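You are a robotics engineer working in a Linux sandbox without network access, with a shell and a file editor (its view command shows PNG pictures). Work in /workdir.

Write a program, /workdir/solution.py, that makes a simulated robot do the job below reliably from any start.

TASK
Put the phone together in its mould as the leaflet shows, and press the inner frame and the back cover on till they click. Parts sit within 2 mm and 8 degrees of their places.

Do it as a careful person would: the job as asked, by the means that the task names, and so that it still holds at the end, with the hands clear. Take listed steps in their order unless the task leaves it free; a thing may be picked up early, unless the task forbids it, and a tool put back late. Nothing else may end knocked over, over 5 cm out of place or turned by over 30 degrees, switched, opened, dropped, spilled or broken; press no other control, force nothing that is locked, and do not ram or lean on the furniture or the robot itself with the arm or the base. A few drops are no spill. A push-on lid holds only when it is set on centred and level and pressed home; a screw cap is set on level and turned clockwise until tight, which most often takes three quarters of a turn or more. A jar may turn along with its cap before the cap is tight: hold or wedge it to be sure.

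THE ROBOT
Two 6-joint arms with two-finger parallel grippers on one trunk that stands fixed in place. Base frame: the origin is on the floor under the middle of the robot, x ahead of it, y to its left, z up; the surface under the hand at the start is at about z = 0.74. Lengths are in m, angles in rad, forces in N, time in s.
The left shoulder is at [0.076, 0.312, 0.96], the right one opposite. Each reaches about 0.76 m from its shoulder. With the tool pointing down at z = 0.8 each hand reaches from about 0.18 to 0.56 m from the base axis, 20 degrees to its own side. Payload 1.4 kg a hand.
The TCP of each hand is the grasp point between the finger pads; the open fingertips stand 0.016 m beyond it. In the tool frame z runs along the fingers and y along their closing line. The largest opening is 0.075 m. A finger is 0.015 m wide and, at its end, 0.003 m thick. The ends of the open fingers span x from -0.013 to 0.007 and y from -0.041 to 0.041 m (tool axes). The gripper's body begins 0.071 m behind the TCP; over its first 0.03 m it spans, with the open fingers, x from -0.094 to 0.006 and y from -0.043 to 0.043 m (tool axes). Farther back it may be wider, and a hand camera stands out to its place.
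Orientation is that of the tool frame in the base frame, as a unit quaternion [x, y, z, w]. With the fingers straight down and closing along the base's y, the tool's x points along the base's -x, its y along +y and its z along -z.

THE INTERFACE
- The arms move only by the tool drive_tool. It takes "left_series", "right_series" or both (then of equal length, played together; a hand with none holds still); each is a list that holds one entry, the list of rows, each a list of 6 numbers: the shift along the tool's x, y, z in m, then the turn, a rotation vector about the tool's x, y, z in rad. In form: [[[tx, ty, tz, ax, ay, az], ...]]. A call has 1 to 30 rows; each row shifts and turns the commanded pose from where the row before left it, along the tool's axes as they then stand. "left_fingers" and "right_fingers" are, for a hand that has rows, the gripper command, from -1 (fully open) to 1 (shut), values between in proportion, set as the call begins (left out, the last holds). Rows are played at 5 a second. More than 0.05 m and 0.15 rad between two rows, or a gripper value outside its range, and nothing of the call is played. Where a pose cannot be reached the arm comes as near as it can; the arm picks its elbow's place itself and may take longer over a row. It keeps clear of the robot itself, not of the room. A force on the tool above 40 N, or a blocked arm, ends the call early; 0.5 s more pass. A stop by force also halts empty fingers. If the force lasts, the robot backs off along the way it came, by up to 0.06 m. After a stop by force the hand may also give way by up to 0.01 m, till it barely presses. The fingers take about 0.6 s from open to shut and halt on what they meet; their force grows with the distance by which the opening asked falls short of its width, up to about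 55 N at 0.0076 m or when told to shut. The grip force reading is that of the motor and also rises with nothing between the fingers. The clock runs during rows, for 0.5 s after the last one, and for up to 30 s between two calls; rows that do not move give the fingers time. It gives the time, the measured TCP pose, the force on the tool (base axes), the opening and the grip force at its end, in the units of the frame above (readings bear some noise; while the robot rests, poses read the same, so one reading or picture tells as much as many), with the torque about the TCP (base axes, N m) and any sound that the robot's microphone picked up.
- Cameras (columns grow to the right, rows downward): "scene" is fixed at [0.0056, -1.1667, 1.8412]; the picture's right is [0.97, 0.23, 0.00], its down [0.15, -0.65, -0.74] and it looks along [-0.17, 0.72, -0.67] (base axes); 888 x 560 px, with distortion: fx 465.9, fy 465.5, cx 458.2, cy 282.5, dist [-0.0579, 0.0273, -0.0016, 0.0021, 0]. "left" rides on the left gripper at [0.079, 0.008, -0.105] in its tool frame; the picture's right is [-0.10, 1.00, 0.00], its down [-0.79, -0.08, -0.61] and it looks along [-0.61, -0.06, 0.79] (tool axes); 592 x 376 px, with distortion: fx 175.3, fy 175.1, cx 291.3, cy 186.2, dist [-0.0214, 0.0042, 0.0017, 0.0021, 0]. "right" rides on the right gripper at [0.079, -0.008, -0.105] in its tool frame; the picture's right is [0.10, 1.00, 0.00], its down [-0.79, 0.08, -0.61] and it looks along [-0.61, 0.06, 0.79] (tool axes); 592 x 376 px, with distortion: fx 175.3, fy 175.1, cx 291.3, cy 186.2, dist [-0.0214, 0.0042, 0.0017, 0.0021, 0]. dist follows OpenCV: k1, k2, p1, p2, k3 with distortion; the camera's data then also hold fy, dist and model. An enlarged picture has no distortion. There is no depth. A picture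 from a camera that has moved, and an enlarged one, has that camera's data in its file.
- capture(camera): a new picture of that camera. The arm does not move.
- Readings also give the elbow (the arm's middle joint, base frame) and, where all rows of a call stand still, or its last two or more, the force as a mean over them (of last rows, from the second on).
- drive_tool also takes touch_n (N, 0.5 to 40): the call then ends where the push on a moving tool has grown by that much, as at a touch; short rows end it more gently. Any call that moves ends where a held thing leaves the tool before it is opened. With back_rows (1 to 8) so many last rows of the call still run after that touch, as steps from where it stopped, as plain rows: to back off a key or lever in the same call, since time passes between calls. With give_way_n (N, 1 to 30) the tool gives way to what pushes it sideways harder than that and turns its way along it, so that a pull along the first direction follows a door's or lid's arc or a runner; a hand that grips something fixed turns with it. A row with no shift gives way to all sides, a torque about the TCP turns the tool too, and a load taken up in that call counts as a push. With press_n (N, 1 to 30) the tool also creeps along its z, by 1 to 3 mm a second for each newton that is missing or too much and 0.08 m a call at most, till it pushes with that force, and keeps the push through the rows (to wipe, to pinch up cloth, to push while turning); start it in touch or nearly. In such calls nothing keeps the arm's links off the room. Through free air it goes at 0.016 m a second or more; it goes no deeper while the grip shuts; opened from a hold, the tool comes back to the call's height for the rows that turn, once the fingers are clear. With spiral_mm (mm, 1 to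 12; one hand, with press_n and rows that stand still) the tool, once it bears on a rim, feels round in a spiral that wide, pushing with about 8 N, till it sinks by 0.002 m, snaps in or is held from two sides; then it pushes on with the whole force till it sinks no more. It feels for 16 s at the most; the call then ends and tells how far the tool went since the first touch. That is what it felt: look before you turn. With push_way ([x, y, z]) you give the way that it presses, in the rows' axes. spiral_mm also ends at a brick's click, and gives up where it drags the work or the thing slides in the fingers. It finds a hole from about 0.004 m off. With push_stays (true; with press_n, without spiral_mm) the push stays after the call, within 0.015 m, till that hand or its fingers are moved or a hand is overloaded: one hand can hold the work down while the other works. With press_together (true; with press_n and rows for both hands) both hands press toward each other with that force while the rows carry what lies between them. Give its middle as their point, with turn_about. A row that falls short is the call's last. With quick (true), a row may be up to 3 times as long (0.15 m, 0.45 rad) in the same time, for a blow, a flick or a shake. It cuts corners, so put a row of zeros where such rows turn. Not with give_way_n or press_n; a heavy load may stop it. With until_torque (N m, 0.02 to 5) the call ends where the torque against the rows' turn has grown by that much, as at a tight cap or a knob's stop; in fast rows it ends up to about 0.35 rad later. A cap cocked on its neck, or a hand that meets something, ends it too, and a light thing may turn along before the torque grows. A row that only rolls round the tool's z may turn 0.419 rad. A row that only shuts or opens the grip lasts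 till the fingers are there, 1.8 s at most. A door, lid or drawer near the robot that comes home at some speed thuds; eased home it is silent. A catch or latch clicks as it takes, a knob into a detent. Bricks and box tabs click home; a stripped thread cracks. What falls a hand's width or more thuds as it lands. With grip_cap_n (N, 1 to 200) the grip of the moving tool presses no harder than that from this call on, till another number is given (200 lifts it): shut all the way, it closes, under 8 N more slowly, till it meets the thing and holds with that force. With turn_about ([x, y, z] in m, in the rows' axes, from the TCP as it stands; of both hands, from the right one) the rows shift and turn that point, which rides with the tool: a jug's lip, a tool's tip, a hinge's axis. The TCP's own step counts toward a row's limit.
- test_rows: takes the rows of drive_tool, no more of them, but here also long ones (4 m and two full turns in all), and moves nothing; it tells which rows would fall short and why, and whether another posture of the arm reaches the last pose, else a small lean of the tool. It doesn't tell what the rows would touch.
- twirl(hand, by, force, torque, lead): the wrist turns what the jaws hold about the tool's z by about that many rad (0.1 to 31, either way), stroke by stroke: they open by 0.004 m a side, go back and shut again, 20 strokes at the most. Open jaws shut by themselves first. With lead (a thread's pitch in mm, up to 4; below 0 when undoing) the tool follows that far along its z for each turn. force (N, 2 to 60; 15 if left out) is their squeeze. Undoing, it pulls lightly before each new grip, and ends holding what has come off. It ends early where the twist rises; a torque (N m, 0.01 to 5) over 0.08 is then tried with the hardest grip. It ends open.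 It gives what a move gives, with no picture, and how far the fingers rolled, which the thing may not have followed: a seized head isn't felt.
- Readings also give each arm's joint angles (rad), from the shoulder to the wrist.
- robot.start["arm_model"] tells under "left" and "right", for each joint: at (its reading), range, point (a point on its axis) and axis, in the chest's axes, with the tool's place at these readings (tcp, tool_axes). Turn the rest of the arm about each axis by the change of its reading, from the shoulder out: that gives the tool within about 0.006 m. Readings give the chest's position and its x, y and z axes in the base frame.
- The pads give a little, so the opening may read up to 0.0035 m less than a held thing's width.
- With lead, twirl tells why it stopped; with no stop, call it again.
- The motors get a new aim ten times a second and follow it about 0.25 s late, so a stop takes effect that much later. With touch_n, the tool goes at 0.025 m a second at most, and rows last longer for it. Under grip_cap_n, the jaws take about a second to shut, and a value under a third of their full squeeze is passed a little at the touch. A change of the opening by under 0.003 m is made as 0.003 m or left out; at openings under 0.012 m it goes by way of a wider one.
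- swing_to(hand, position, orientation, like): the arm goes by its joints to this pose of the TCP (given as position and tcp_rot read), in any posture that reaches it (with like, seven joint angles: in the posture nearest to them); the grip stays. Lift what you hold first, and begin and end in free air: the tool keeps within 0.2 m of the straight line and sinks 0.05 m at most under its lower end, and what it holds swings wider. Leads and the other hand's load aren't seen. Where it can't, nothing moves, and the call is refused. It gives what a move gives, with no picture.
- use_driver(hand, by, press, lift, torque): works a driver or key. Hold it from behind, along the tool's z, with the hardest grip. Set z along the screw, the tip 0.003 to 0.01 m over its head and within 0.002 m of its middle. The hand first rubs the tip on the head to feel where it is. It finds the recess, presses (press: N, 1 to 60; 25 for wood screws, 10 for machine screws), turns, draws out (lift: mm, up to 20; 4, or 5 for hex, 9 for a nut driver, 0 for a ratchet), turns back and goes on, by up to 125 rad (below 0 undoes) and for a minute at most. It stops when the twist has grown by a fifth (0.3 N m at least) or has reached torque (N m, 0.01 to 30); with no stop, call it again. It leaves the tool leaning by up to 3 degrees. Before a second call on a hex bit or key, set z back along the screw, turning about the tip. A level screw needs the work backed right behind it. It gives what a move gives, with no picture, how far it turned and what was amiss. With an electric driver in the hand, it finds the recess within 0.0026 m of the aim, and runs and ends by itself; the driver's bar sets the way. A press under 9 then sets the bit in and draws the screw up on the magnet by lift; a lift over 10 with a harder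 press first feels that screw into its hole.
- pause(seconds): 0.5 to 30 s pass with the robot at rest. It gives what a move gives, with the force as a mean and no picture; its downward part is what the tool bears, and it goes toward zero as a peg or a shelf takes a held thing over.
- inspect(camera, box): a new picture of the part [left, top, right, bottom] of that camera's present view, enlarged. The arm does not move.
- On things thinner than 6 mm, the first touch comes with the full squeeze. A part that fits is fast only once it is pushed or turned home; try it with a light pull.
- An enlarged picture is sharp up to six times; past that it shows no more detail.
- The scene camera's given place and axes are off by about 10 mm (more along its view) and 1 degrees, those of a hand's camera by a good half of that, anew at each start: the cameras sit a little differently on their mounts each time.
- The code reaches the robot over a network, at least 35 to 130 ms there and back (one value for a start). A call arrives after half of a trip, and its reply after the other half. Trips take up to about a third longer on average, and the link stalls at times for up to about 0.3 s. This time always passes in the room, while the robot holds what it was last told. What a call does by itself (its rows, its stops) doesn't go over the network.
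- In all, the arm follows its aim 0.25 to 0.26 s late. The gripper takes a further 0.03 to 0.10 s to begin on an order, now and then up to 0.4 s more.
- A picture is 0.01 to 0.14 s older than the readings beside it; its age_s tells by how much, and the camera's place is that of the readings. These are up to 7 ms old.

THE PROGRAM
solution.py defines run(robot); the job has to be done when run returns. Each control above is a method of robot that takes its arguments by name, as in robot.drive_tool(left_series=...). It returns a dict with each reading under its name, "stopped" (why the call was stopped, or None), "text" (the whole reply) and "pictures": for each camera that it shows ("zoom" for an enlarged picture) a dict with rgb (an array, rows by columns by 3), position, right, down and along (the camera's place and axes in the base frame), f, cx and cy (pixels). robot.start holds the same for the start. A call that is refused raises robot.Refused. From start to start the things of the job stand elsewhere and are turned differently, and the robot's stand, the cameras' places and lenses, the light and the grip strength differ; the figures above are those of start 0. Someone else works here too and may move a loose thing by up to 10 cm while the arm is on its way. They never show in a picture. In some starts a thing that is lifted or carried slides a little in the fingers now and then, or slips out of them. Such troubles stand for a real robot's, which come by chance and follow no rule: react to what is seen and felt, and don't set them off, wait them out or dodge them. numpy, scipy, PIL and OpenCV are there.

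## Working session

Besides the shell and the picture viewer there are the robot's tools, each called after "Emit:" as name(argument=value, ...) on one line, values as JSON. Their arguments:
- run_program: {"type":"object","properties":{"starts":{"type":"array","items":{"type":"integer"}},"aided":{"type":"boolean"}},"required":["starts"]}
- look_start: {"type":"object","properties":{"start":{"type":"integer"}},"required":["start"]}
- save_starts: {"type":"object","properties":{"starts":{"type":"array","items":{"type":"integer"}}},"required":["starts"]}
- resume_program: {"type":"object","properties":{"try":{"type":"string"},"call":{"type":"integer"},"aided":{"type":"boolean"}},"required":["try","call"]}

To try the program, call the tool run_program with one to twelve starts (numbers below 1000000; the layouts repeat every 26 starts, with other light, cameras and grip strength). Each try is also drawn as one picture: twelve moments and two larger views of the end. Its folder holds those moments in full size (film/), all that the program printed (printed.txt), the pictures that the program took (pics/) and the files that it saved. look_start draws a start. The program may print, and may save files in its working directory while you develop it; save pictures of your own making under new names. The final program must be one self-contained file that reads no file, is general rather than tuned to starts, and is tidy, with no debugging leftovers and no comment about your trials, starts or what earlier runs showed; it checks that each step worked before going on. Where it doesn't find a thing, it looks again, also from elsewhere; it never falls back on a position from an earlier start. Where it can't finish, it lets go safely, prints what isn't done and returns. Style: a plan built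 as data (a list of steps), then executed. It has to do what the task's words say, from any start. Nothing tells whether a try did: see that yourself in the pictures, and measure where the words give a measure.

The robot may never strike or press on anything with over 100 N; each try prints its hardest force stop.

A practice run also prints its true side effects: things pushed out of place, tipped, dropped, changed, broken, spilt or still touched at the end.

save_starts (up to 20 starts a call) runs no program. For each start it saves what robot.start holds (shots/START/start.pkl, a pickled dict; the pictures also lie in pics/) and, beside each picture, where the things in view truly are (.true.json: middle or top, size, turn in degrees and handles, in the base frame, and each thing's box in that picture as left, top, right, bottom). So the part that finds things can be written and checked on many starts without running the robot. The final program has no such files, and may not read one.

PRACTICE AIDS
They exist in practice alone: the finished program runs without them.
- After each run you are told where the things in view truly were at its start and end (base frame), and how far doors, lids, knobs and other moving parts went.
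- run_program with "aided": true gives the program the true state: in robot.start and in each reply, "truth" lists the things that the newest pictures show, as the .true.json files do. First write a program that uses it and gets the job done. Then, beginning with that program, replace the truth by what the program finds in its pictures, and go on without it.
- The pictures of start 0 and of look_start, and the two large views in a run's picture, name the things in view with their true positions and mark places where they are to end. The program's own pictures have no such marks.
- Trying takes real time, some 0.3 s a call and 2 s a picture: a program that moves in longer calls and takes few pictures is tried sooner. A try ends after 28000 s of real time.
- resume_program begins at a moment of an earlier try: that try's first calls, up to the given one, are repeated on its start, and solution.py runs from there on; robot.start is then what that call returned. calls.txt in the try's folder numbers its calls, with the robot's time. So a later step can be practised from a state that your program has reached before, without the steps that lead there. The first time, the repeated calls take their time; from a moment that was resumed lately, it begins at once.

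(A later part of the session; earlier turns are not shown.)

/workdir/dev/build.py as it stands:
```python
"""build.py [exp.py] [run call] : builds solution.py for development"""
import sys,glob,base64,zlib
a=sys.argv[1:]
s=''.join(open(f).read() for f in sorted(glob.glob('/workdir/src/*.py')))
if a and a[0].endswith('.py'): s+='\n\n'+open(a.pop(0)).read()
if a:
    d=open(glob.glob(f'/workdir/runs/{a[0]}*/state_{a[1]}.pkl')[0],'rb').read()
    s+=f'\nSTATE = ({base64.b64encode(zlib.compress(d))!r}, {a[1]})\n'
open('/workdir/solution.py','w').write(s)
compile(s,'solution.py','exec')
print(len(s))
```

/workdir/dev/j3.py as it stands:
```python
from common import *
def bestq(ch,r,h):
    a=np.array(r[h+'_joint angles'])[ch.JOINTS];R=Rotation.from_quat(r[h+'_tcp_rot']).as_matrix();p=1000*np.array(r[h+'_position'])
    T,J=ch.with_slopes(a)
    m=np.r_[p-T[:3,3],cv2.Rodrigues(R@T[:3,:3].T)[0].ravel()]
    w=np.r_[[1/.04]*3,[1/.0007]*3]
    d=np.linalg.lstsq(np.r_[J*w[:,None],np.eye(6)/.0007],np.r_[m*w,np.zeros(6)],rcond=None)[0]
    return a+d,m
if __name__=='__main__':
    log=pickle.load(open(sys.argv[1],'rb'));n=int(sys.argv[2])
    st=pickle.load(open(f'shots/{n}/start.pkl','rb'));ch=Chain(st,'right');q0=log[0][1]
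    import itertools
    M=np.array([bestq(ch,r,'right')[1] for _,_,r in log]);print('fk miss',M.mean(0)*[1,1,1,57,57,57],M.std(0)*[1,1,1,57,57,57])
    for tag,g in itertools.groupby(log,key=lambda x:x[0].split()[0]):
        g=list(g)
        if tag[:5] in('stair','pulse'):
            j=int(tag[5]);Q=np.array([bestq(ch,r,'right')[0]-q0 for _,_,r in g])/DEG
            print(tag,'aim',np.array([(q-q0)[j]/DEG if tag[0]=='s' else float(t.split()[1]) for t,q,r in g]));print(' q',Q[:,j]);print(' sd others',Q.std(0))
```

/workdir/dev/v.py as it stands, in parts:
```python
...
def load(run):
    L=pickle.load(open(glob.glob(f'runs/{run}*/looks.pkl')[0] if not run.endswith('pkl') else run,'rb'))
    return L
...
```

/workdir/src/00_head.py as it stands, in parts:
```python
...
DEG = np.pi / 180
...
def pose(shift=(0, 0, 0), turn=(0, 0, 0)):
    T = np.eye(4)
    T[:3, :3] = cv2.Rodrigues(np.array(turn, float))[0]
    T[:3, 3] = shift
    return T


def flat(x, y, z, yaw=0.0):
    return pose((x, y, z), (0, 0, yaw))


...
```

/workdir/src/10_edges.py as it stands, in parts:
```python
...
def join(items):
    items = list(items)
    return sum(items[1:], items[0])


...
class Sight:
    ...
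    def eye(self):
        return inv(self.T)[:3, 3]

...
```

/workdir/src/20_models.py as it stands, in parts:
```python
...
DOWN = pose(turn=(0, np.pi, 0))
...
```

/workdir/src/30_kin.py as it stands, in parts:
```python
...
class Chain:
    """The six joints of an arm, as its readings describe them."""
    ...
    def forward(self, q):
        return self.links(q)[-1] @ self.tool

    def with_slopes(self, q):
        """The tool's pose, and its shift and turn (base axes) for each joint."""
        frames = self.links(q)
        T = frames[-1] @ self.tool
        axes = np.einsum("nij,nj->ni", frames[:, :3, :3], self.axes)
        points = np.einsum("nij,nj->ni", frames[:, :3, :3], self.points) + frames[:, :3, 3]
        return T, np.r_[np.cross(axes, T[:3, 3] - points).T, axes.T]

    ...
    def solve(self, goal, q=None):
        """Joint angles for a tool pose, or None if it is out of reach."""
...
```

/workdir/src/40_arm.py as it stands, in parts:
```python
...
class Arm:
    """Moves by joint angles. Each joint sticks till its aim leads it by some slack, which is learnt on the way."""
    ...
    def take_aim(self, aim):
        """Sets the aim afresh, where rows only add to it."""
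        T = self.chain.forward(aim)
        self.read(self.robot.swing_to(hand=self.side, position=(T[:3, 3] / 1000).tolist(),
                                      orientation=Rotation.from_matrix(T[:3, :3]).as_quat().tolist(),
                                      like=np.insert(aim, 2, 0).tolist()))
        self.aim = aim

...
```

```bash
cd /workdir; cat > dev/j4.py <<'E'
from j3 import *
for run in sys.argv[1:]:
    log,st=pickle.load(open(f'runs/{run}/ex.pkl','rb'))
    rows=[]
    slack=np.array([0.35, 0.9, 0.6, 0.6, 0.45, 0.4])*DEG;way=np.array([1,1,1,-1,1,1])
    for i,(tag,seqs,info,r) in enumerate(log):
        if tag!='try':continue
        for k,h in enumerate(('right','left')):
            ch=Chain(st,h);q=bestq(ch,r,h)[0]
            end=seqs[k][-1]+way*slack*info['rest']
            d=bestq(ch,log[i+1][3],h)[0]-q if i+1<len(log) and log[i+1][0]=='pause' else np.full(6,np.nan)
            rows.append((k,info['r'],(info['amp'],info['n'],info['hold'],info['rest']),(end-q)*way/DEG,d*way/DEG))
    print(run)
    for prof in dict.fromkeys(x[2] for x in rows):
        G=[np.array([x[3] for x in rows if x[:3]==(k,r,prof)]) for k in(0,1) for r in(340,440,520)]
        P=np.array([x[4] for x in rows if x[2]==prof])
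        print('%-15s'%str(prof),'lag',np.mean([g.mean(0) for g in G],0),'sd',np.sqrt(np.mean([g.var(0,ddof=1) for g in G],0)),'creep',np.nanmean(P,0),np.nanstd(P,0))
    for k in(0,1):
        for r in(340,440,520):
            g=np.array([x[3] for x in rows if x[:2]==(k,r)]);print(k,r,g.mean(0),g.std(0))
E
python3 dev/j4.py 021_start18 021_start5
```

```text
021_start18
(1, 1, 1, 0)    lag [ 0.21  1.52 -0.46  0.15  0.41  0.02] sd [0.12 0.29 0.67 0.44 0.11 0.19] creep [ 0.01  0.05  0.02 -0.   -0.    0.  ] [0.02 0.11 0.03 0.04 0.02 0.02]
(1, 3, 1, 0)    lag [ 0.17  1.39 -0.66  0.13  0.54  0.16] sd [0.12 0.26 0.49 0.34 0.11 0.16] creep [ 0.02  0.01  0.03  0.01  0.01 -0.01] [0.03 0.02 0.04 0.03 0.03 0.03]
(1, 8, 1, 0)    lag [ 0.14  1.36 -0.8   0.01  0.53  0.08] sd [0.1  0.21 0.35 0.28 0.11 0.18] creep [ 0.02  0.01  0.01  0.    0.   -0.  ] [0.01 0.01 0.02 0.04 0.01 0.02]
(2.5, 3, 1, 0)  lag [ 0.12  1.35 -0.62  0.25  0.59  0.14] sd [0.08 0.28 0.71 0.43 0.12 0.16] creep [ 0.01  0.02  0.04  0.   -0.    0.  ] [0.02 0.02 0.05 0.02 0.01 0.01]
(2.5, 8, 1, 0)  lag [ 0.15  1.41 -0.67  0.15  0.57  0.13] sd [0.1  0.29 0.48 0.34 0.14 0.17] creep [ 0.01  0.02  0.01 -0.01  0.    0.  ] [0.   0.02 0.03 0.03 0.01 0.03]
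(1, 3, 1, 1)    lag [ 0.3   1.52 -0.45  0.4   0.61  0.18] sd [0.12 0.29 0.58 0.37 0.1  0.17] creep [-0.    0.01  0.01  0.01  0.01  0.01] [0.06 0.03 0.06 0.05 0.04 0.03]
(1, 3, 4, 0)    lag [ 0.14  1.48 -0.71  0.13  0.53  0.1 ] sd [0.08 0.35 0.65 0.4  0.13 0.17] creep [ 0.01  0.02  0.02  0.   -0.    0.02] [0.01 0.02 0.03 0.02 0.01 0.05]
(1, 16, 1, 0)   lag [ 0.11  1.37 -0.8   0.06  0.49  0.11] sd [0.1  0.23 0.41 0.28 0.1  0.14] creep [0.01 0.03 0.02 0.01 0.01 0.04] [0.01 0.08 0.04 0.03 0.03 0.07]
0 340 [0.08 0.92 0.36 0.77 0.43 0.24] [0.15 0.21 0.23 0.23 0.12 0.22]
0 440 [ 0.13  1.29 -0.04  0.52  0.51  0.18] [0.09 0.23 0.4  0.3  0.14 0.13]
0 520 [ 0.23  1.51 -0.79  0.13  0.52  0.17] [0.09 0.36 0.74 0.49 0.14 0.14]
1 340 [0.25 1.09 0.   0.36 0.62 0.27] [0.15 0.28 0.24 0.21 0.13 0.18]
1 440 [ 0.16  1.6  -0.82  0.09  0.66  0.02] [0.1  0.23 0.46 0.34 0.1  0.15]
1 520 [ 0.15  2.14 -2.58 -0.91  0.47 -0.19] [0.1  0.32 0.85 0.52 0.15 0.17]
021_start5
(1, 1, 1, 0)    lag [ 0.25  1.52 -0.51  0.17  0.37  0.01] sd [0.12 0.22 0.46 0.34 0.11 0.17] creep [ 0.02  0.02  0.03 -0.    0.   -0.01] [0.01 0.03 0.05 0.04 0.02 0.03]
(1, 3, 1, 0)    lag [ 0.17  1.44 -0.52  0.3   0.48  0.08] sd [0.09 0.26 0.36 0.24 0.1  0.16] creep [ 0.01  0.02  0.   -0.01 -0.03 -0.01] [0.01 0.02 0.03 0.04 0.04 0.04]
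(1, 8, 1, 0)    lag [ 0.17  1.3  -0.43  0.33  0.47  0.1 ] sd [0.08 0.24 0.34 0.27 0.14 0.17] creep [0.02 0.01 0.08 0.04 0.01 0.04] [0.01 0.02 0.16 0.08 0.03 0.09]
(2.5, 3, 1, 0)  lag [ 0.13  1.37 -0.55  0.38  0.5   0.05] sd [0.08 0.31 0.46 0.3  0.12 0.16] creep [ 0.01  0.02 -0.    0.    0.    0.01] [0.01 0.02 0.04 0.04 0.02 0.04]
(2.5, 8, 1, 0)  lag [ 0.18  1.4  -0.58  0.28  0.54  0.12] sd [0.08 0.28 0.43 0.3  0.12 0.17] creep [0.02 0.01 0.02 0.01 0.   0.  ] [0.01 0.02 0.04 0.02 0.01 0.01]
(1, 3, 1, 1)    lag [ 0.32  1.46 -0.22  0.55  0.59  0.17] sd [0.08 0.24 0.51 0.34 0.12 0.14] creep [ 0.    0.01 -0.01  0.    0.01  0.  ] [0.06 0.01 0.04 0.04 0.03 0.04]
(1, 3, 4, 0)    lag [ 0.19  1.39 -0.48  0.34  0.5   0.1 ] sd [0.08 0.26 0.47 0.34 0.1  0.15] creep [ 0.02  0.02  0.01  0.01 -0.   -0.01] [0.01 0.01 0.02 0.02 0.01 0.03]
(1, 16, 1, 0)   lag [ 0.16  1.32 -0.55  0.32  0.47  0.07] sd [0.08 0.29 0.42 0.27 0.11 0.17] creep [ 0.02  0.    0.03  0.02 -0.    0.03] [0.01 0.02 0.04 0.04 0.02 0.11]
0 340 [0.17 1.02 0.36 0.87 0.55 0.25] [0.12 0.21 0.18 0.24 0.13 0.2 ]
0 440 [ 0.23  1.57 -0.44  0.45  0.57  0.06] [0.1  0.21 0.34 0.25 0.13 0.15]
0 520 [ 0.33  1.39 -0.49  0.37  0.6   0.15] [0.09 0.32 0.65 0.42 0.12 0.13]
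1 340 [0.21 1.04 0.16 0.57 0.47 0.28] [0.11 0.25 0.21 0.16 0.14 0.21]
1 440 [ 0.14  1.42 -0.49  0.32  0.48 -0.03] [0.1  0.23 0.32 0.21 0.12 0.14]
1 520 [ 0.1   1.97 -1.97 -0.57  0.27 -0.19] [0.09 0.31 0.63 0.43 0.12 0.12]
```

```bash
cd /workdir; cat > dev/j5.py <<'E'
from j3 import *
run=sys.argv[1];k=int(sys.argv[2]);h=('right','left')[k]
log,st=pickle.load(open(f'runs/{run}/ex.pkl','rb'));ch=Chain(st,h)
slack=np.array([0.35, 0.9, 0.6, 0.6, 0.45, 0.4])*DEG;way=np.array([1,1,1,-1,1,1]);nom=np.array([.17,.8,.5,.7,.5,.25])*DEG
for R in (340,520):
    E=[];A=[]
    for i,(tag,seqs,info,r) in enumerate(log):
        if tag!='try' or info['r']!=R or info['rest']:continue
        q=bestq(ch,r,h)[0];end=seqs[k][-1]
        a,b=ch.forward(end),ch.forward(q+way*nom)
        E.append(np.r_[b[:3,3]-a[:3,3],cv2.Rodrigues(b[:3,:3]@a[:3,:3].T)[0].ravel()/DEG,(q-end)/DEG]);A.append(np.r_[a[:3,3],end/DEG])
    E=np.array(E);A=np.array(A)
    print(R,E.mean(0),E.std(0));print('x',E[:,0].round(1));print('z',E[:,2].round(1));print('J3',E[:,8].round(1));print('aim x',A[:,0].round(1))
    print(np.corrcoef(E[:,6:].T))
    X=np.c_[A[:,3:]-A[:,3:].mean(0)];c=np.linalg.lstsq(X,E[:,6:]-E[:,6:].mean(0),rcond=None)[0];print('slope vs aim');print(c.T);print((E[:,6:]-X@c).std(0))
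E
python3 dev/j5.py 021_start18 1
```

```text
340 [-0.97  0.21 -0.36 -0.13 -0.12  0.06 -0.22 -1.08  0.02  0.32 -0.6  -0.25] [1.22 0.73 1.29 0.12 0.21 0.14 0.14 0.27 0.23 0.19 0.13 0.17]
x [ 2.1 -1.4 -0.1 -1.2  0.2 -0.3 -1.3  2.1  0.  -0.8 -1.  -0.6  0.6  0.1 -0.1 -1.3 -0.4 -2.7 -1.  -1.2 -0.4  0.6  0.3 -1.4 -1.8 -0.3 -2.5 -1.4  0.3 -1.5 -1.8 -2.4 -2.3 -1.7 -3.3  0.  -1.9 -1.3 -2.8 -2.1 -2.4 -2.6]
z [-0.1 -1.9 -1.9 -2.7 -2.7 -1.  -3.1  0.3 -0.5 -0.6 -1.8 -1.6 -0.2 -0.3  0.2 -0.1 -0.7 -1.4 -2.5 -1.4 -0.9  0.8 -0.1 -1.  -0.7 -0.6 -1.2 -0.5  1.4  0.8  0.8  0.5  1.7 -0.5 -0.7  2.3  1.7  1.   1.   0.7  1.1  1.4]
J3 [-0.5  0.2 -0.1  0.2 -0.3 -0.1  0.  -0.4 -0.1  0.  -0.1 -0.1 -0.4 -0.3  0.3  0.2  0.1  0.1 -0.2  0.1  0.1 -0.3 -0.4  0.2 -0.1 -0.2  0.3 -0.1 -0.  -0.  -0.   0.5  0.3  0.2  0.4 -0.1  0.3 -0.   0.1  0.3  0.2  0.2]
aim x [390.7 389.9 389.1 388.7 388.5 389.1 391.6 388.6 390.8 391.6 391.1 389.3 391.8 388.3 390.5 388.6 390.7 387.7 389.3 389.9 390.5 388.8 389.3 392.9 389.1 390.3 389.9 388.6 388.8 389.8 388.2 390.7 391.4 389.7 388.4 391.1
 390.6 389.8 390.2 386.1 393.  389.9]
[[ 1.   -0.36  0.26  0.33  0.34  0.63]
 [-0.36  1.   -0.58 -0.32 -0.1  -0.41]
 [ 0.26 -0.58  1.   -0.16 -0.09  0.01]
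 [ 0.33 -0.32 -0.16  1.   -0.1   0.45]
 [ 0.34 -0.1  -0.09 -0.1   1.    0.34]
 [ 0.63 -0.41  0.01  0.45  0.34  1.  ]]
slope vs aim
[[-0.05  0.23 -0.07 -0.1  -0.05 -0.15]
 [ 0.72 -0.76  0.13  0.42  0.17 -0.14]
 [-0.62  0.47 -0.   -0.21 -0.15  0.16]
 [-0.13  0.23  0.13 -0.16 -0.04 -0.1 ]
 [ 0.06 -0.04 -0.1  -0.01 -0.08 -0.25]
 [-0.26  0.31  0.05 -0.16 -0.14 -0.27]]
[0.13 0.22 0.2  0.18 0.12 0.16]
520 [-3.24  0.08 -2.46 -0.03  0.15  0.4  -0.13 -2.11  2.61 -0.96 -0.47  0.19] [1.45 0.67 2.71 0.15 0.32 0.16 0.09 0.31 0.87 0.52 0.15 0.17]
x [-1.9 -3.  -2.9 -3.7 -2.  -2.7 -2.6 -1.9 -2.2 -3.  -6.7 -3.2 -2.2 -5.2 -2.9 -2.5 -4.  -4.2 -3.7 -3.2 -4.2 -5.8 -2.3 -4.4 -1.3 -3.8 -1.6 -4.9 -1.2 -4.5 -6.2 -1.3 -3.6 -4.6 -4.2  0.6 -5.1 -2.7 -2.2 -3.2 -1.9 -4. ]
z [-1.6 -4.2 -2.9 -3.8 -0.7  0.9 -4.1  0.4  0.2 -1.9 -8.8 -2.1 -0.8 -5.2 -1.  -2.4 -4.6 -2.8 -4.  -0.5 -4.3 -7.3 -3.4 -5.4  0.7 -0.8 -1.2 -6.2  0.9 -5.5 -7.9  0.7 -2.  -2.6 -3.8  4.7 -4.9 -1.7 -0.1 -1.5  1.5 -3.3]
J3 [ 2.7  3.1  3.2  3.1  2.1  3.6  2.   2.7  2.   2.3  4.3  3.   1.9  3.2  3.3  2.2  3.7  3.   3.   3.   2.4  4.   2.3  2.6  0.5  3.1  1.9  3.4  2.3  4.   3.9  2.1  2.2  3.   2.3 -0.1  2.8  2.5  1.5  1.8  1.9  2.1]
aim x [568.9 568.6 566.2 567.4 566.2 568.3 567.  566.  568.3 567.3 565.  564.8 568.3 564.4 567.5 568.8 568.  569.7 566.8 566.2 567.9 567.8 568.  565.7 565.4 564.6 566.7 566.6 567.6 567.6 567.6 566.  568.3 568.3 565.5 567.3
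 566.7 567.5 567.  567.8 568.5 567.9]
[[ 1.   -0.02  0.21 -0.18  0.58  0.49]
 [-0.02  1.   -0.7   0.73 -0.06 -0.15]
 [ 0.21 -0.7   1.   -0.96  0.07  0.12]
 [-0.18  0.73 -0.96  1.   -0.09 -0.15]
 [ 0.58 -0.06  0.07 -0.09  1.    0.6 ]
 [ 0.49 -0.15  0.12 -0.15  0.6   1.  ]]
slope vs aim
[[ 0.04  0.1   0.08 -0.04 -0.15  0.06]
 [-0.25 -0.12 -0.04  0.22 -0.39 -0.06]
 [ 0.45 -0.35  0.02  0.16  0.02  0.77]
 [-0.2   0.13 -0.05 -0.02 -0.24 -0.51]
 [ 0.03  0.01 -0.03 -0.   -0.02 -0.16]
 [-0.01 -0.02 -0.08  0.01  0.05  0.09]]
[0.08 0.3  0.85 0.51 0.15 0.17]
```

```bash
cd /workdir; cat > dev/j6.py <<'E'
from j3 import *
log=pickle.load(open(sys.argv[1],'rb'));n=int(sys.argv[2])
st=pickle.load(open(f'shots/{n}/start.pkl','rb'));ch=Chain(st,'right');q0=log[0][1]
K=np.array([80,80,80,10,10,10.])
for tag,q,r,*_ in log[int(sys.argv[3]):int(sys.argv[4])]:
    a=bestq(ch,r,'right')[0];T,J=ch.with_slopes(a)
    tau=J[:3].T@np.array(r['right_force'])/1000+J[3:].T@np.array(r['right_moment'])
    A=ch.forward(q)
    print('%-9s'%tag,'aim',((q-q0)/DEG)[:4],'q',((a-q0)/DEG)[:4],'tau/K',(tau/K/DEG)[:4],A[:3,3],r['time_s'])
E
python3 dev/j6.py runs/013_start8/ex.pkl 8 0 26;python3 dev/j6.py runs/013_start8/ex.pkl 8 61 74; python3 dev/j6.py runs/010_start5/ex.pkl 5 14 36
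```

```text
go        aim [0. 0. 0. 0.] q [-0.21 -0.69  0.56  0.56] tau/K [-0.13  2.05  3.55 23.51] [480. -20. 835.] 2.6
row J1    aim [0.15 0.   0.   0.  ] q [-0.14 -0.72  0.45  0.52] tau/K [-0.08  0.63  1.64 12.59] [479.27 -18.9  835.  ] 3.5
row J1    aim [0.3 0.  0.  0. ] q [-0.07 -0.8   0.51  0.3 ] tau/K [ 0.03 -0.67 -0.89 -4.69] [478.53 -17.8  835.  ] 4.5
row J1    aim [0.45 0.   0.   0.  ] q [ 0.17 -0.68  0.46  0.27] tau/K [-0.42  0.75  1.57 11.28] [477.79 -16.71 835.  ] 5.3
row J1    aim [0.6 0.  0.  0. ] q [ 0.29 -0.68  0.48  0.29] tau/K [-0.14  0.7   1.52 10.85] [477.04 -15.62 835.  ] 6.2
row J1    aim [0.45 0.   0.   0.  ] q [ 0.29 -0.65  0.42  0.33] tau/K [-0.34  0.73  1.65 12.09] [477.79 -16.71 835.  ] 7.0
row J1    aim [0.3 0.  0.  0. ] q [ 0.27 -0.66  0.41  0.33] tau/K [-0.04  0.88  1.71 11.86] [478.53 -17.8  835.  ] 7.8
row J1    aim [0.15 0.   0.   0.  ] q [ 0.03 -0.66  0.37  0.11] tau/K [ 0.03  1.66  2.94 19.45] [479.27 -18.9  835.  ] 8.9
row J1    aim [0. 0. 0. 0.] q [ 0.08 -0.68  0.36  0.09] tau/K [ 0.08  0.84  1.61 11.  ] [480. -20. 835.] 9.7
row J1    aim [-0.15  0.    0.    0.  ] q [ 0.   -0.68  0.36  0.09] tau/K [ 0.08  0.71  1.51 10.67] [480.73 -21.1  835.  ] 10.6
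row J1    aim [-0.3  0.   0.   0. ] q [-0.05 -0.55  0.15  0.07] tau/K [ 0.32  1.01  1.82 12.17] [481.46 -22.2  835.  ] 11.4
row J1    aim [-0.15  0.    0.    0.  ] q [-0.02 -0.55  0.15  0.08] tau/K [-0.07  1.06  2.06 14.15] [480.73 -21.1  835.  ] 12.3
row J1    aim [0. 0. 0. 0.] q [ 0.05 -0.58  0.18  0.06] tau/K [-0.05  1.08  1.72 10.96] [480. -20. 835.] 13.2
row J6    aim [0. 0. 0. 0.] q [ 0.13 -0.55  0.14  0.03] tau/K [-0.06  0.41  1.18  9.07] [480.   -19.62 835.  ] 14.0
row J6    aim [0. 0. 0. 0.] q [ 0.08 -0.55  0.14  0.03] tau/K [-0.18  0.58  1.28  9.12] [480.01 -19.23 835.  ] 14.9
row J6    aim [0. 0. 0. 0.] q [ 0.06 -0.61  0.25 -0.07] tau/K [ 0.21 -0.03  0.14  1.54] [480.02 -18.85 835.  ] 15.7
row J6    aim [0. 0. 0. 0.] q [ 0.04 -0.6   0.24 -0.06] tau/K [ 0.12 -0.08  0.21  2.41] [480.03 -18.46 835.01] 16.6
row J6    aim [0. 0. 0. 0.] q [ 0.04 -0.6   0.24 -0.06] tau/K [-0.25 -0.18  0.08  1.79] [480.02 -18.85 835.  ] 17.4
row J6    aim [0. 0. 0. 0.] q [ 0.05 -0.56  0.18 -0.03] tau/K [-0.1   0.41  0.97  7.19] [480.01 -19.23 835.  ] 18.3
row J6    aim [0. 0. 0. 0.] q [ 0.05 -0.61  0.25 -0.07] tau/K [-0.02 -0.11  0.04  0.93] [480.   -19.62 835.  ] 19.1
row J6    aim [0. 0. 0. 0.] q [ 0.02 -0.6   0.26 -0.07] tau/K [ 0.4  -0.41 -0.2   0.28] [480. -20. 835.] 20.0
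row J6    aim [0. 0. 0. 0.] q [ 0.1  -0.6   0.24 -0.07] tau/K [ 0.09 -0.28 -0.18 -0.28] [480.   -20.38 835.  ] 20.8
row J6    aim [0. 0. 0. 0.] q [ 0.01 -0.59  0.26 -0.06] tau/K [-0.2  -0.19 -0.24 -1.22] [480.01 -20.77 835.  ] 21.7
row J6    aim [0. 0. 0. 0.] q [ 0.07 -0.58  0.27 -0.08] tau/K [0.25 0.14 0.2  1.17] [480.   -20.38 835.  ] 22.6
row J6    aim [0. 0. 0. 0.] q [ 0.09 -0.51  0.16 -0.03] tau/K [0.04 0.34 1.05 8.28] [480. -20. 835.] 23.4
row J3    aim [0.  0.  0.2 0. ] q [ 0.1  -0.49  0.1   0.04] tau/K [-0.08  1.13  1.44  7.81] [479.21 -20.52 834.08] 24.3
swing J1  aim [0.15 0.   0.   0.  ] q [ 0.15  0.31 -0.35  0.53] tau/K [-0.29  0.45  0.17 -0.56] [479.27 -18.9  835.  ] 56.0
swing J1  aim [0.3 0.  0.  0. ] q [ 0.2   0.32 -0.35  0.52] tau/K [0.06 0.32 0.4  2.26] [478.53 -17.8  835.  ] 56.9
swing J1  aim [0.45 0.   0.   0.  ] q [ 0.21  0.31 -0.37  0.52] tau/K [-0.32  0.11  0.22  1.6 ] [477.79 -16.71 835.  ] 57.7
swing J1  aim [0.6 0.  0.  0. ] q [ 0.28  0.25  0.16 -0.07] tau/K [ 0.02 -0.77 -1.27 -8.05] [477.04 -15.62 835.  ] 58.6
swing J1  aim [0.45 0.   0.   0.  ] q [ 0.27  0.28  0.13 -0.06] tau/K [-0.22 -0.09 -0.57 -5.  ] [477.79 -16.71 835.  ] 59.4
swing J1  aim [0.3 0.  0.  0. ] q [ 0.14  0.42 -0.47  0.6 ] tau/K [-0.32  1.61  2.9  19.33] [478.53 -17.8  835.  ] 60.3
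swing J1  aim [0.15 0.   0.   0.  ] q [ 0.18  0.25  0.04 -0.07] tau/K [ 0.22 -0.28 -0.78 -5.98] [479.27 -18.9  835.  ] 61.1
swing J1  aim [0. 0. 0. 0.] q [ 0.04  0.21  0.39 -0.15] tau/K [  0.27  -0.72  -1.54 -10.85] [480. -20. 835.] 62.0
swing J1  aim [-0.15  0.    0.    0.  ] q [-0.02  0.28  0.32 -0.1 ] tau/K [0.08 0.49 0.8  5.04] [480.73 -21.1  835.  ] 62.9
swing J1  aim [-0.3  0.   0.   0. ] q [-0.02  0.25  0.33 -0.11] tau/K [ 0.07 -0.35 -0.58 -3.74] [481.46 -22.2  835.  ] 63.7
swing J1  aim [-0.15  0.    0.    0.  ] q [ 0.02  0.25  0.33 -0.11] tau/K [ 0.2   0.06 -0.13 -1.41] [480.73 -21.1  835.  ] 64.6
swing J1  aim [0. 0. 0. 0.] q [ 0.03  0.21  0.45 -0.21] tau/K [ -0.06  -0.84  -1.67 -11.51] [480. -20. 835.] 65.4
swing J6  aim [0. 0. 0. 0.] q [ 0.1   0.22  0.42 -0.13] tau/K [-0.07  0.23 -0.14 -2.38] [480.   -19.62 835.  ] 66.3
pause3    aim [0. 0. 0. 0.] q [-0.22 -0.61  0.35  0.49] tau/K [-0.09  0.46  0.85  4.85] [ 400. -100.  835.] 21.6
pause3    aim [0. 0. 0. 0.] q [-0.18 -0.62  0.31  0.49] tau/K [0.15 0.17 0.93 6.91] [ 400. -100.  835.] 25.2
pause3    aim [0. 0. 0. 0.] q [-0.16 -0.6   0.3   0.48] tau/K [-0.06  0.14  0.77  5.68] [ 400. -100.  835.] 28.7
zero      aim [0. 0. 0. 0.] q [-0.16 -0.6   0.3   0.48] tau/K [-0.1  -0.03  0.63  5.55] [ 400. -100.  835.] 29.5
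zero      aim [0. 0. 0. 0.] q [-0.17 -0.59  0.29  0.47] tau/K [-0.06  0.04  0.55  4.32] [ 400. -100.  835.] 30.2
zero      aim [0. 0. 0. 0.] q [-0.15 -0.59  0.28  0.47] tau/K [0.1  0.22 0.79 5.33] [ 400. -100.  835.] 31.0
zero      aim [0. 0. 0. 0.] q [-0.15 -0.59  0.28  0.47] tau/K [-0.37  0.08  0.73  5.67] [ 400. -100.  835.] 31.7
zero      aim [0. 0. 0. 0.] q [-0.15 -0.57  0.26  0.49] tau/K [-0.07  0.24  0.73  4.8 ] [ 400. -100.  835.] 32.5
zero      aim [0. 0. 0. 0.] q [-0.15 -0.55  0.21  0.53] tau/K [0.23 0.03 0.56 4.5 ] [ 400. -100.  835.] 33.3
tiny      aim [ 0.01  0.01 -0.02  0.01] q [-0.17 -0.55  0.22  0.53] tau/K [-0.05  0.28  0.93  6.06] [400.  -99.9 835. ] 34.0
pause     aim [0. 0. 0. 0.] q [-0.16 -0.54  0.21  0.52] tau/K [-0.    0.23  1.04  7.08] [ 400. -100.  835.] 35.1
tiny      aim [ 0.02  0.02 -0.04  0.02] q [-0.16 -0.54  0.21  0.52] tau/K [-0.09  0.44  1.01  5.85] [400.  -99.8 835. ] 35.8
pause     aim [0. 0. 0. 0.] q [-0.15 -0.54  0.2   0.52] tau/K [0.13 0.34 1.04 6.73] [ 400. -100.  835.] 36.9
tiny      aim [ 0.04  0.03 -0.05  0.02] q [-0.15 -0.53  0.18  0.51] tau/K [-0.13  0.52  1.05  5.82] [400.  -99.7 835. ] 37.6
pause     aim [0. 0. 0. 0.] q [-0.15 -0.53  0.18  0.51] tau/K [-0.26  0.32  1.02  6.61] [ 400. -100.  835.] 38.7
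tiny      aim [ 0.05  0.04 -0.07  0.03] q [-0.15 -0.53  0.18  0.51] tau/K [-0.27  0.4   0.93  5.36] [400.  -99.6 835. ] 39.4
pause     aim [0. 0. 0. 0.] q [-0.14 -0.52  0.17  0.5 ] tau/K [-0.    0.3   0.93  5.91] [ 400. -100.  835.] 40.5
tiny      aim [ 0.06  0.05 -0.09  0.04] q [-0.14 -0.52  0.17  0.5 ] tau/K [-0.01  0.37  0.77  4.5 ] [400.  -99.5 835. ] 41.2
pause     aim [0. 0. 0. 0.] q [-0.14 -0.52  0.17  0.5 ] tau/K [-0.01 -0.    0.79  6.58] [ 400. -100.  835.] 42.3
tiny      aim [ 0.07  0.06 -0.11  0.05] q [-0.13 -0.52  0.15  0.5 ] tau/K [-0.04  0.2   0.75  5.09] [400.  -99.4 835. ] 43.0
pause     aim [0. 0. 0. 0.] q [-0.12 -0.49  0.1   0.53] tau/K [-0.    0.13  0.67  4.84] [ 400. -100.  835.] 44.1
2mm       aim [ 0.3   0.27 -0.47  0.2 ] q [-0.06 -0.37 -0.1   0.5 ] tau/K [-0.19  0.67  1.37  7.65] [400.  -97.4 835. ] 44.8
```

```bash
cd /workdir; cat > exp/e3.py <<'E'
def plain_run(robot):
    arms = [Arm(robot, s, np.eye(4)) for s in ("right", "left")]
    log = []

    def rows(tag, R, **info):
        R = [[float(v) for v in np.array(r) / (1000, 1000, 1000, 1, 1, 1)] for r in R]
        r = robot.drive_tool(right_series=[R], left_series=[R])
        log.append((tag, R, info, {k: v for k, v in r.items() if k not in ("pictures", "text")}))
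        return r
    try:
        for a, (r, pitch) in zip(arms, ((400, 0), (520, 12))):
            s = np.sign(a.chain.points[0, 1])
            a.take_aim(a.chain.solve(flat(60 + r, s * 300, 830) @ pose(turn=(0, -pitch * DEG, 0)) @ DOWN))
        print(a.reply["text"])
        b = np.array([10, 8, -12, 0, 0, 0.])
        Z = np.zeros(6)
        E = np.eye(6)
        for tag, n, d in (("same", 10, Z), ("x", 25, 0.1 * E[0]), ("z", 20, -0.1 * E[2]), ("y", 15, 0.1 * E[1]), ("pitch", 20, 0.0005 * E[4]), ("same", 6, Z)):
            for k in range(n):
                r = rows(tag, [b / 2, b / 2, Z, -b / 2, -b / 2 + d, Z])
        print(r["text"])
    finally:
        pickle.dump((log, {k: v for k, v in robot.start.items() if k != "pictures"}), open("ex.pkl", "wb"))
E
python3 dev/build.py exp/e3.py
```

```text
78987
```

Emit:
run_program(starts=[18])

```text
start 18: the program ran to its end; ended at 172 s after 98 calls; force stops 0; side effects: none; picture: runs/022_start18/film.png
truly, at the start (base frame, m): green logic board middle [0.438, -0.015, 0.752], turned -87.0 degrees; yellow charging board middle [0.438, 0.275, 0.752], turned -94.0 degrees; large rear camera middle [0.498, -0.005, 0.753], turned -84.0 degrees; small rear camera middle [0.498, -0.065, 0.753], turned -92.0 degrees; earpiece middle [0.413, -0.07, 0.752], turned -94.0 degrees; loudspeaker middle [0.438, 0.335, 0.752], turned -84.0 degrees; slim battery middle [0.601, 0.135, 0.752], turned -87.0 degrees; dark blue inner frame middle [0.598, 0.283, 0.752], turned -90.0 degrees; orange back cover middle [0.598, -0.013, 0.752], turned -90.0 degrees; stripped phone chassis middle [0.493, 0.135, 0.755], turned -90.0 degrees; aluminium phone mould middle [0.493, 0.135, 0.753], turned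 -90.0 degrees; blue parts mat middle [0.513, 0.135, 0.745], turned -90.0 degrees
truly, at the end (base frame, m): green logic board middle [0.438, -0.015, 0.752], turned -87.0 degrees; yellow charging board middle [0.438, 0.275, 0.752], turned -94.0 degrees; large rear camera middle [0.498, -0.005, 0.753], turned -84.0 degrees; small rear camera middle [0.498, -0.065, 0.753], turned -92.0 degrees; tiny selfie camera middle [0.453, -0.07, 0.752], turned -87.0 degrees; earpiece middle [0.413, -0.07, 0.752], turned -94.0 degrees; loudspeaker middle [0.438, 0.335, 0.752], turned -84.0 degrees; slim battery middle [0.601, 0.135, 0.752], turned -87.0 degrees; dark blue inner frame middle [0.598, 0.283, 0.752], turned -90.0 degrees; orange back cover middle [0.598, -0.013, 0.752], turned -90.0 degrees; blue parts mat middle [0.513, 0.135, 0.745], turned -90.0 degrees; stripped phone chassis middle [0.493, 0.135, 0.755], turned -90.0 degrees; aluminium phone mould middle [0.493, 0.135, 0.753], turned -90.0 degrees; phone leaflet middle [0.795, 0.129, 0.873], turned -89.0 degrees; red phone middle [0.701, -0.51, 0.807], turned -90.0 degrees; blue phone middle [0.701, -0.588, 0.807], turned -90.0 degrees
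time_s: 2.6
left_position: [0.583, 0.3, 0.8345]
left_tcp_rot: [-0.002, 0.993, 0.002, 0.114]
left_force: [-15.6, -0.5, -0.3]
left_moment: [0.04, -0.08, 0.05]
left_grip_width: 0.0749
left_gripper_force: 0.1
left_joint angles: [0.002, 1.136, 0.0, 0.646, 1.131, 1.576, 0.005]
left_elbow: [0.3189, 0.2999, 1.071]
right_position: [0.4576, -0.3002, 0.8324]
right_tcp_rot: [-0.003, 1.0, -0.003, -0.001]
right_force: [-5.2, -0.2, 0.1]
right_moment: [-0.02, -0.02, 0.05]
right_grip_width: 0.0749
right_gripper_force: 0.1
right_joint angles: [0.002, 0.763, 0.0, 1.363, 1.018, 1.576, -0.003]
right_elbow: [0.2619, -0.3, 1.1512]
chest position: [-0.0, 0.0001, 0.96]
chest axes: [[1.0, 0.0, 0.0], [0.0, 1.0, 0.0], [0.0, 0.0, 1.0]]
time_s: 171.5
left_position: [0.5797, 0.3043, 0.8361]
left_tcp_rot: [0.001, 0.994, 0.002, 0.108]
left_force: [-11.1, 0.0, -0.9]
left_moment: [0.05, -0.11, -0.03]
left_grip_width: 0.0749
left_gripper_force: 0.1
left_joint angles: [-0.007, 1.133, 0.0, 0.646, 1.147, 1.573, -0.009]
left_elbow: [0.3191, 0.3022, 1.0719]
right_position: [0.4561, -0.2959, 0.837]
right_tcp_rot: [0.002, 1.0, -0.002, -0.001]
right_force: [-5.9, 0.7, 0.5]
right_moment: [-0.01, 0.03, -0.09]
right_grip_width: 0.0749
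right_gripper_force: 0.1
right_joint angles: [0.01, 0.749, 0.0, 1.368, 1.025, 1.574, 0.014]
right_elbow: [0.2601, -0.2979, 1.153]
left joints allow a turn about the tool's z of: [2.094, -2.094]
right joints allow a turn about the tool's z of: [2.094, -2.094]
chest position: [-0.0, 0.0001, 0.96]
chest axes: [[1.0, 0.0, 0.0], [0.0, 1.0, 0.0], [0.0, 0.0, 1.0]]
```

```bash
cd /workdir; cat runs/022_start18/printed.txt | head -50; cat > dev/j7.py <<'E'
from j3 import *
import itertools
log,st=pickle.load(open(f'runs/{sys.argv[1]}/ex.pkl','rb'))
for h in('right','left'):
    ch=Chain(st,h);p0=1000*np.array(log[0][3][h+'_position']);q0=bestq(ch,log[0][3],h)[0];print(h,p0)
    for tag,g in itertools.groupby(log,key=lambda x:x[0]):
        g=list(g);P=np.array([1000*np.array(x[3][h+'_position'])-p0 for x in g]);Q=np.array([bestq(ch,x[3],h)[0]-q0 for x in g])/DEG
        print(tag)
        for n,v in zip(('x','y','z','J3'),[*P.T,Q[:,2]]): print('  ',n,' '.join('%4.1f'%u for u in v))
E
python3 dev/j7.py 022_start18
```

```text
time_s: 2.6
left_position: [0.583, 0.3, 0.8345]
left_tcp_rot: [-0.002, 0.993, 0.002, 0.114]
left_force: [-15.6, -0.5, -0.3]
left_moment: [0.04, -0.08, 0.05]
left_grip_width: 0.0749
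left_gripper_force: 0.1
left_joint angles: [0.002, 1.136, 0.0, 0.646, 1.131, 1.576, 0.005]
left_elbow: [0.3189, 0.2999, 1.071]
right_position: [0.4576, -0.3002, 0.8324]
right_tcp_rot: [-0.003, 1.0, -0.003, -0.001]
right_force: [-5.2, -0.2, 0.1]
right_moment: [-0.02, -0.02, 0.05]
right_grip_width: 0.0749
right_gripper_force: 0.1
right_joint angles: [0.002, 0.763, 0.0, 1.363, 1.018, 1.576, -0.003]
right_elbow: [0.2619, -0.3, 1.1512]
chest position: [-0.0, 0.0001, 0.96]
chest axes: [[1.0, 0.0, 0.0], [0.0, 1.0, 0.0], [0.0, 0.0, 1.0]]
time_s: 171.5
left_position: [0.5797, 0.3043, 0.8361]
left_tcp_rot: [0.001, 0.994, 0.002, 0.108]
left_force: [-11.1, 0.0, -0.9]
left_moment: [0.05, -0.11, -0.03]
left_grip_width: 0.0749
left_gripper_force: 0.1
left_joint angles: [-0.007, 1.133, 0.0, 0.646, 1.147, 1.573, -0.009]
left_elbow: [0.3191, 0.3022, 1.0719]
right_position: [0.4561, -0.2959, 0.837]
right_tcp_rot: [0.002, 1.0, -0.002, -0.001]
right_force: [-5.9, 0.7, 0.5]
right_moment: [-0.01, 0.03, -0.09]
right_grip_width: 0.0749
right_gripper_force: 0.1
right_joint angles: [0.01, 0.749, 0.0, 1.368, 1.025, 1.574, 0.014]
right_elbow: [0.2601, -0.2979, 1.153]
left joints allow a turn about the tool's z of: [2.094, -2.094]
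right joints allow a turn about the tool's z of: [2.094, -2.094]
chest position: [-0.0, 0.0001, 0.96]
chest axes: [[1.0, 0.0, 0.0], [0.0, 1.0, 0.0], [0.0, 0.0, 1.0]]

right [ 458.3 -298.4  834.2]
same
   x  0.0 -0.5 -0.5  0.8  1.4  0.4  1.5 -1.3 -0.9 -0.4
   y  0.0 -0.7  0.1 -0.7  0.2  0.1 -0.3 -0.6  0.0 -0.5
   z  0.0 -1.3 -0.9 -0.2 -0.5 -0.8  0.4 -0.5  0.5  1.7
   J3  0.0 -0.0 -0.0 -0.2 -0.4 -0.3 -0.5  0.1  0.2  0.2
x
   x -0.9 -0.9  0.1 -0.1 -1.7  0.1  0.6 -3.1 -1.7 -1.2 -1.9 -3.4 -1.0 -3.2 -2.9 -1.1 -2.2 -3.1 -2.4 -2.4 -3.4 -3.7 -3.3 -4.2 -2.3
   y  0.0 -0.7 -0.5 -0.9 -0.4  0.3  0.7 -0.1  0.5  1.0  0.7 -0.4  0.3  0.6  0.1  0.4  0.9  0.7  0.0  0.7  0.5 -0.3  0.9  0.9  0.4
   z  1.8  0.5  1.0 -1.4  0.2  0.8  0.7 -1.1  0.5  1.2  1.5  1.2  0.8  0.4  0.4 -0.2  0.2  0.4  0.4 -1.2 -1.8 -0.8 -0.3  0.6  1.1
   J3  0.3  0.2 -0.0 -0.2  0.4 -0.0 -0.1  0.6  0.4  0.3  0.5  0.9  0.3  0.9  0.8  0.4  0.6  0.9  0.7  0.7  0.8  1.0  1.0  1.3  1.0
z
   x -2.4 -2.2 -2.5 -1.7 -3.9 -2.7 -2.8 -2.9 -1.8 -2.4 -0.8 -1.1 -4.4 -1.9 -3.1 -1.6 -2.5 -1.6 -2.3 -2.7
   y  0.1  0.8  0.5  0.1 -0.1 -1.0 -0.2  0.5  0.5  0.0 -0.7 -0.7 -0.4  0.5 -0.1  0.8 -0.4  0.6  0.6 -0.5
   z  0.0  1.1  0.6  0.5  1.1 -0.4  1.8  2.5  1.2  1.8  1.7  1.2  1.7  1.8  1.7  3.2  2.0  1.5  1.2  1.6
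   J3  0.8  0.9  0.9  0.6  1.2  0.9  1.0  1.2  0.7  1.0  0.5  0.6  1.4  0.7  1.0  0.8  0.9  0.7  0.8  0.9
y
   x -1.5 -1.4 -1.8 -2.9 -2.4 -1.9 -2.6 -2.0 -2.8 -1.3 -3.2 -3.6 -3.6 -3.2 -3.1
   y -0.3 -0.1 -0.8  0.0  0.0 -0.2 -0.3  1.1  1.4  0.6  1.5  1.4  1.6  1.7  1.6
   z  3.0  2.7  1.0  2.1  2.3  2.6  1.1  2.4  2.7  1.5  1.1  2.2  2.6  2.1  1.7
   J3  0.6  0.6  0.6  0.9  0.8  0.7  0.8  0.7  1.0  0.4  0.7  1.1  1.1  1.0  0.9
pitch
   x -3.3 -3.6 -1.9 -2.6 -3.2 -2.9 -2.8 -3.5 -2.8 -2.0 -3.1 -0.9 -2.0 -1.6 -1.0 -2.4 -3.3 -3.1 -2.6 -1.1
   y  1.7  1.5  1.9  1.9  1.8  3.0  3.1  2.2  3.0  1.7  2.9  2.6  2.4  2.2  1.4  2.4  1.6  2.4  2.5  2.3
   z  2.1  1.9  2.6  1.6  2.1  2.5  1.0  2.3  2.4  2.0  2.8  1.8  2.4  1.5  1.9  2.8  1.1  1.1  2.1  1.7
   J3  1.0  0.9  0.6  0.7  0.9  0.8  0.7  1.0  0.8  0.6  0.9  0.0  0.3  0.1  0.0  0.3  0.4  0.3  0.2 -0.1
same
   x -3.0 -1.6 -2.8 -3.7 -2.7 -2.2
   y  2.5  2.5  1.5  1.9  2.5  2.5
   z  1.5  2.2  2.0  2.1  2.7  2.8
   J3  0.3  0.0  0.3  0.6  0.3  0.2
left [581.7 303.4 834.7]
same
   x  0.0  0.0 -0.6  0.0  0.8 -0.1 -0.3  0.2 -0.3  0.5
   y  0.0  0.0  0.7  0.3  0.5  0.4  0.2  0.7  0.5  0.3
   z  0.0 -0.6 -1.5 -1.0 -0.6  0.7 -1.0  1.0  1.5 -0.2
   J3  0.0  0.3 -0.0 -0.3  0.1  0.7  1.1  0.2  1.5  0.4
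x
   x  0.6  0.7  0.8 -0.2  0.7  0.7 -0.3 -0.6 -0.4 -1.2 -0.6 -0.9 -0.8 -0.2 -0.5 -1.2 -0.4 -0.4 -1.3 -2.2 -0.8 -1.6 -2.0 -1.5 -2.5
   y  0.3  0.0  0.1  0.4  0.4  0.3  0.1  0.2  0.1  0.1  0.0  0.1 -0.2  0.1 -0.7 -0.4 -0.3 -0.6 -0.6 -0.6 -0.6 -0.5 -0.8 -0.3 -0.2
   z -0.6  1.3  1.3  0.5  1.2  2.4 -0.6 -0.6  0.9 -1.7  1.6  0.5  0.0  2.7  0.5 -0.3  1.5  1.4  1.7  1.5  0.6 -0.4  0.6  0.6  0.3
   J3 -0.4  0.7  0.6  0.9  0.3  1.0  1.2  1.1  2.2  1.2  1.6  2.3  1.7  2.2  1.1  1.6  2.4  2.2  2.5  3.4  1.7  2.6  3.2  3.2  3.3
z
   x -1.4 -0.7 -1.0 -2.4 -0.6 -2.6 -1.4 -0.5 -1.4 -1.3 -1.2 -0.6 -1.2 -2.3 -2.2 -2.9 -1.3 -2.1 -1.5 -2.1
   y -0.4 -0.3 -0.2 -0.6 -0.3 -0.2 -0.2 -0.3 -0.2 -0.2 -0.1 -0.1  0.1  0.2  0.3 -0.1  0.2  0.2  0.4  0.4
   z  0.4  3.6  2.3  1.0 -0.2  1.0  1.4  1.6  2.3  2.7  2.5  3.7  3.7  2.0  1.3  2.4  1.5  1.7  3.0  3.1
   J3  2.8  2.5  3.0  3.3  2.6  3.6  2.9  2.2  3.1  4.2  2.8  2.6  3.0  3.2  2.7  3.8  2.2  3.0  2.6  2.8
y
   x -0.6 -2.8  0.1 -2.2 -1.2 -2.2 -0.7 -1.1 -1.7 -1.5 -1.9 -2.4 -2.1 -3.2 -2.0
   y  0.5  0.3  0.1  0.4  0.0  0.3  0.1  0.3  0.3  0.5  0.3  0.2  0.3  0.1  0.4
   z  3.2  0.6  5.4  3.9  4.4  3.9  3.8  2.9  1.2  2.2  1.4  1.8  2.3  1.6  1.8
   J3  2.6  2.8  2.9  3.1  3.7  4.0  2.8  2.5  2.3  3.1  2.7  3.2  3.4  2.8  2.7
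pitch
   x -0.6 -3.0 -3.3 -2.0 -1.5 -2.0 -3.5 -3.0 -0.9 -2.5 -2.5 -2.6 -3.5 -3.1 -1.1 -2.4 -3.2 -2.9 -2.2 -2.7
   y  0.4  1.3  1.3  1.5  1.0  1.0  1.4  1.5  1.7  1.5  1.3  1.3  0.9  1.0  1.1  0.8  1.2  0.6  0.5  0.2
   z  6.5  3.3  2.9  2.8  3.5  3.5  1.1  2.8  5.2  3.7  2.0  2.3  1.0  2.0  6.1  3.7  1.9  2.4  3.0  1.8
   J3  3.4  4.2  3.8  3.2  2.8  3.0  3.8  3.0  3.1  3.8  1.5  2.0  2.7  2.5  3.0  3.4  3.2  2.6  2.8  2.6
same
   x -2.8 -2.7 -1.3 -2.8 -2.6 -2.0
   y  0.2  0.4  0.6  0.7  1.3  0.9
   z  2.3  1.6  1.9 -0.1 -1.0  1.4
   J3  1.5  0.8 -0.2  0.6  0.3  0.7
```

```bash
cd /workdir; cat > exp/e4.py <<'E'
def plain_run(robot):
    arms = [Arm(robot, s, np.eye(4)) for s in ("right", "left")]
    log = []

    def rows(tag, R, L, **k):
        f = lambda R: [[[float(v) for v in np.array(r) / (1000, 1000, 1000, 1, 1, 1)] for r in R]]
        r = robot.drive_tool(right_series=f(R), left_series=f(L), **k)
        log.append((tag, R, L, {k: v for k, v in r.items() if k not in ("pictures", "text")}))
        return r
    try:
        for a in arms:
            s = np.sign(a.chain.points[0, 1])
            a.take_aim(a.chain.solve(flat(60 + 488, s * 300, 830) @ DOWN))
        print(a.q)
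        Z = np.zeros(6)
        E = np.eye(6)
        for d in (0, 0.03, 0.1, 0.3, 1, 3):
            for k in range(16):
                s = (1, -1)[k % 2]
                rows(f"alt {d}", [s * d * E[1]], [s * d * E[5] / 100])
        for k in range(40):
            rows("ramp", [0.1 * E[0]], [0.1 * E[1]])
        for k in range(20):
            rows("ramp back", [-0.02 * E[0]] * 10, [-0.02 * E[1]] * 10)
        for k in range(16):
            s = (1, -1)[k % 2]
            rows("touch", [s * E[1]], [s * E[5] / 100], touch_n=40)
    finally:
        pickle.dump((log, {k: v for k, v in robot.start.items() if k != "pictures"}), open("ex.pkl", "wb"))
E
python3 dev/build.py exp/e4.py; cat > dev/j8.py <<'E'
from j3 import *
import itertools
log,st=pickle.load(open(f'runs/{sys.argv[1]}/ex.pkl','rb'))
for h in('right','left'):
    ch=Chain(st,h);p0=1000*np.array(log[0][3][h+'_position']);q0=bestq(ch,log[0][3],h)[0];print(h,p0,q0)
    for tag,g in itertools.groupby(log,key=lambda x:x[0]):
        g=list(g);F=np.array([x[3][h+'_force'] for x in g]);Q=np.array([bestq(ch,x[3],h)[0]-q0 for x in g])/DEG
        print(tag,g[-1][3]['time_s'])
        print('  J3',' '.join('%.1f'%u for u in Q[:,2]));print('  Fx',' '.join('%.0f'%u for u in F[:,0]))
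E
```

```text
79076
```

Emit:
run_program(starts=[18])

```text
start 18: the program ran to its end; ended at 0 s after 0 calls; force stops 0; side effects: none; picture: runs/023_start18/film.png
truly, at the start (base frame, m): green logic board middle [0.438, -0.015, 0.752], turned -87.0 degrees; yellow charging board middle [0.438, 0.275, 0.752], turned -94.0 degrees; large rear camera middle [0.498, -0.005, 0.753], turned -84.0 degrees; small rear camera middle [0.498, -0.065, 0.753], turned -92.0 degrees; earpiece middle [0.413, -0.07, 0.752], turned -94.0 degrees; loudspeaker middle [0.438, 0.335, 0.752], turned -84.0 degrees; slim battery middle [0.601, 0.135, 0.752], turned -87.0 degrees; dark blue inner frame middle [0.598, 0.283, 0.752], turned -90.0 degrees; orange back cover middle [0.598, -0.013, 0.752], turned -90.0 degrees; stripped phone chassis middle [0.493, 0.135, 0.755], turned -90.0 degrees; aluminium phone mould middle [0.493, 0.135, 0.753], turned -90.0 degrees; blue parts mat middle [0.513, 0.135, 0.745], turned -90.0 degrees
truly, at the end (base frame, m): green logic board middle [0.438, -0.015, 0.752], turned -87.0 degrees; yellow charging board middle [0.438, 0.275, 0.752], turned -94.0 degrees; large rear camera middle [0.498, -0.005, 0.753], turned -84.0 degrees; small rear camera middle [0.498, -0.065, 0.753], turned -92.0 degrees; earpiece middle [0.413, -0.07, 0.752], turned -94.0 degrees; loudspeaker middle [0.438, 0.335, 0.752], turned -84.0 degrees; slim battery middle [0.601, 0.135, 0.752], turned -87.0 degrees; dark blue inner frame middle [0.598, 0.283, 0.752], turned -90.0 degrees; orange back cover middle [0.598, -0.013, 0.752], turned -90.0 degrees; stripped phone chassis middle [0.493, 0.135, 0.755], turned -90.0 degrees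; aluminium phone mould middle [0.493, 0.135, 0.753], turned -90.0 degrees; blue parts mat middle [0.513, 0.135, 0.745], turned -90.0 degrees
Traceback (most recent call last):
  File "solution.py", line 1703, in run
    plain_run(r
```

```bash
cd /workdir; python3 dev/j8.py 023_start18
```

```text
Traceback (most recent call last):
  File "/workdir/dev/j8.py", line 5, in <module>
    ch=Chain(st,h);p0=1000*np.array(log[0][3][h+'_position']);q0=bestq(ch,log[0][3],h)[0];print(h,p0,q0)
                                    ~~~^^^
IndexError: list index out of range
```

```bash
cd /workdir; sed -i 's/flat(60 + 488, s \* 300, 830) @ DOWN/flat(60 + 528, s * 300, 830) @ pose(turn=(0, -12 * DEG, 0)) @ DOWN/' exp/e4.py; python3 dev/build.py exp/e4.py
```

```text
79107
```

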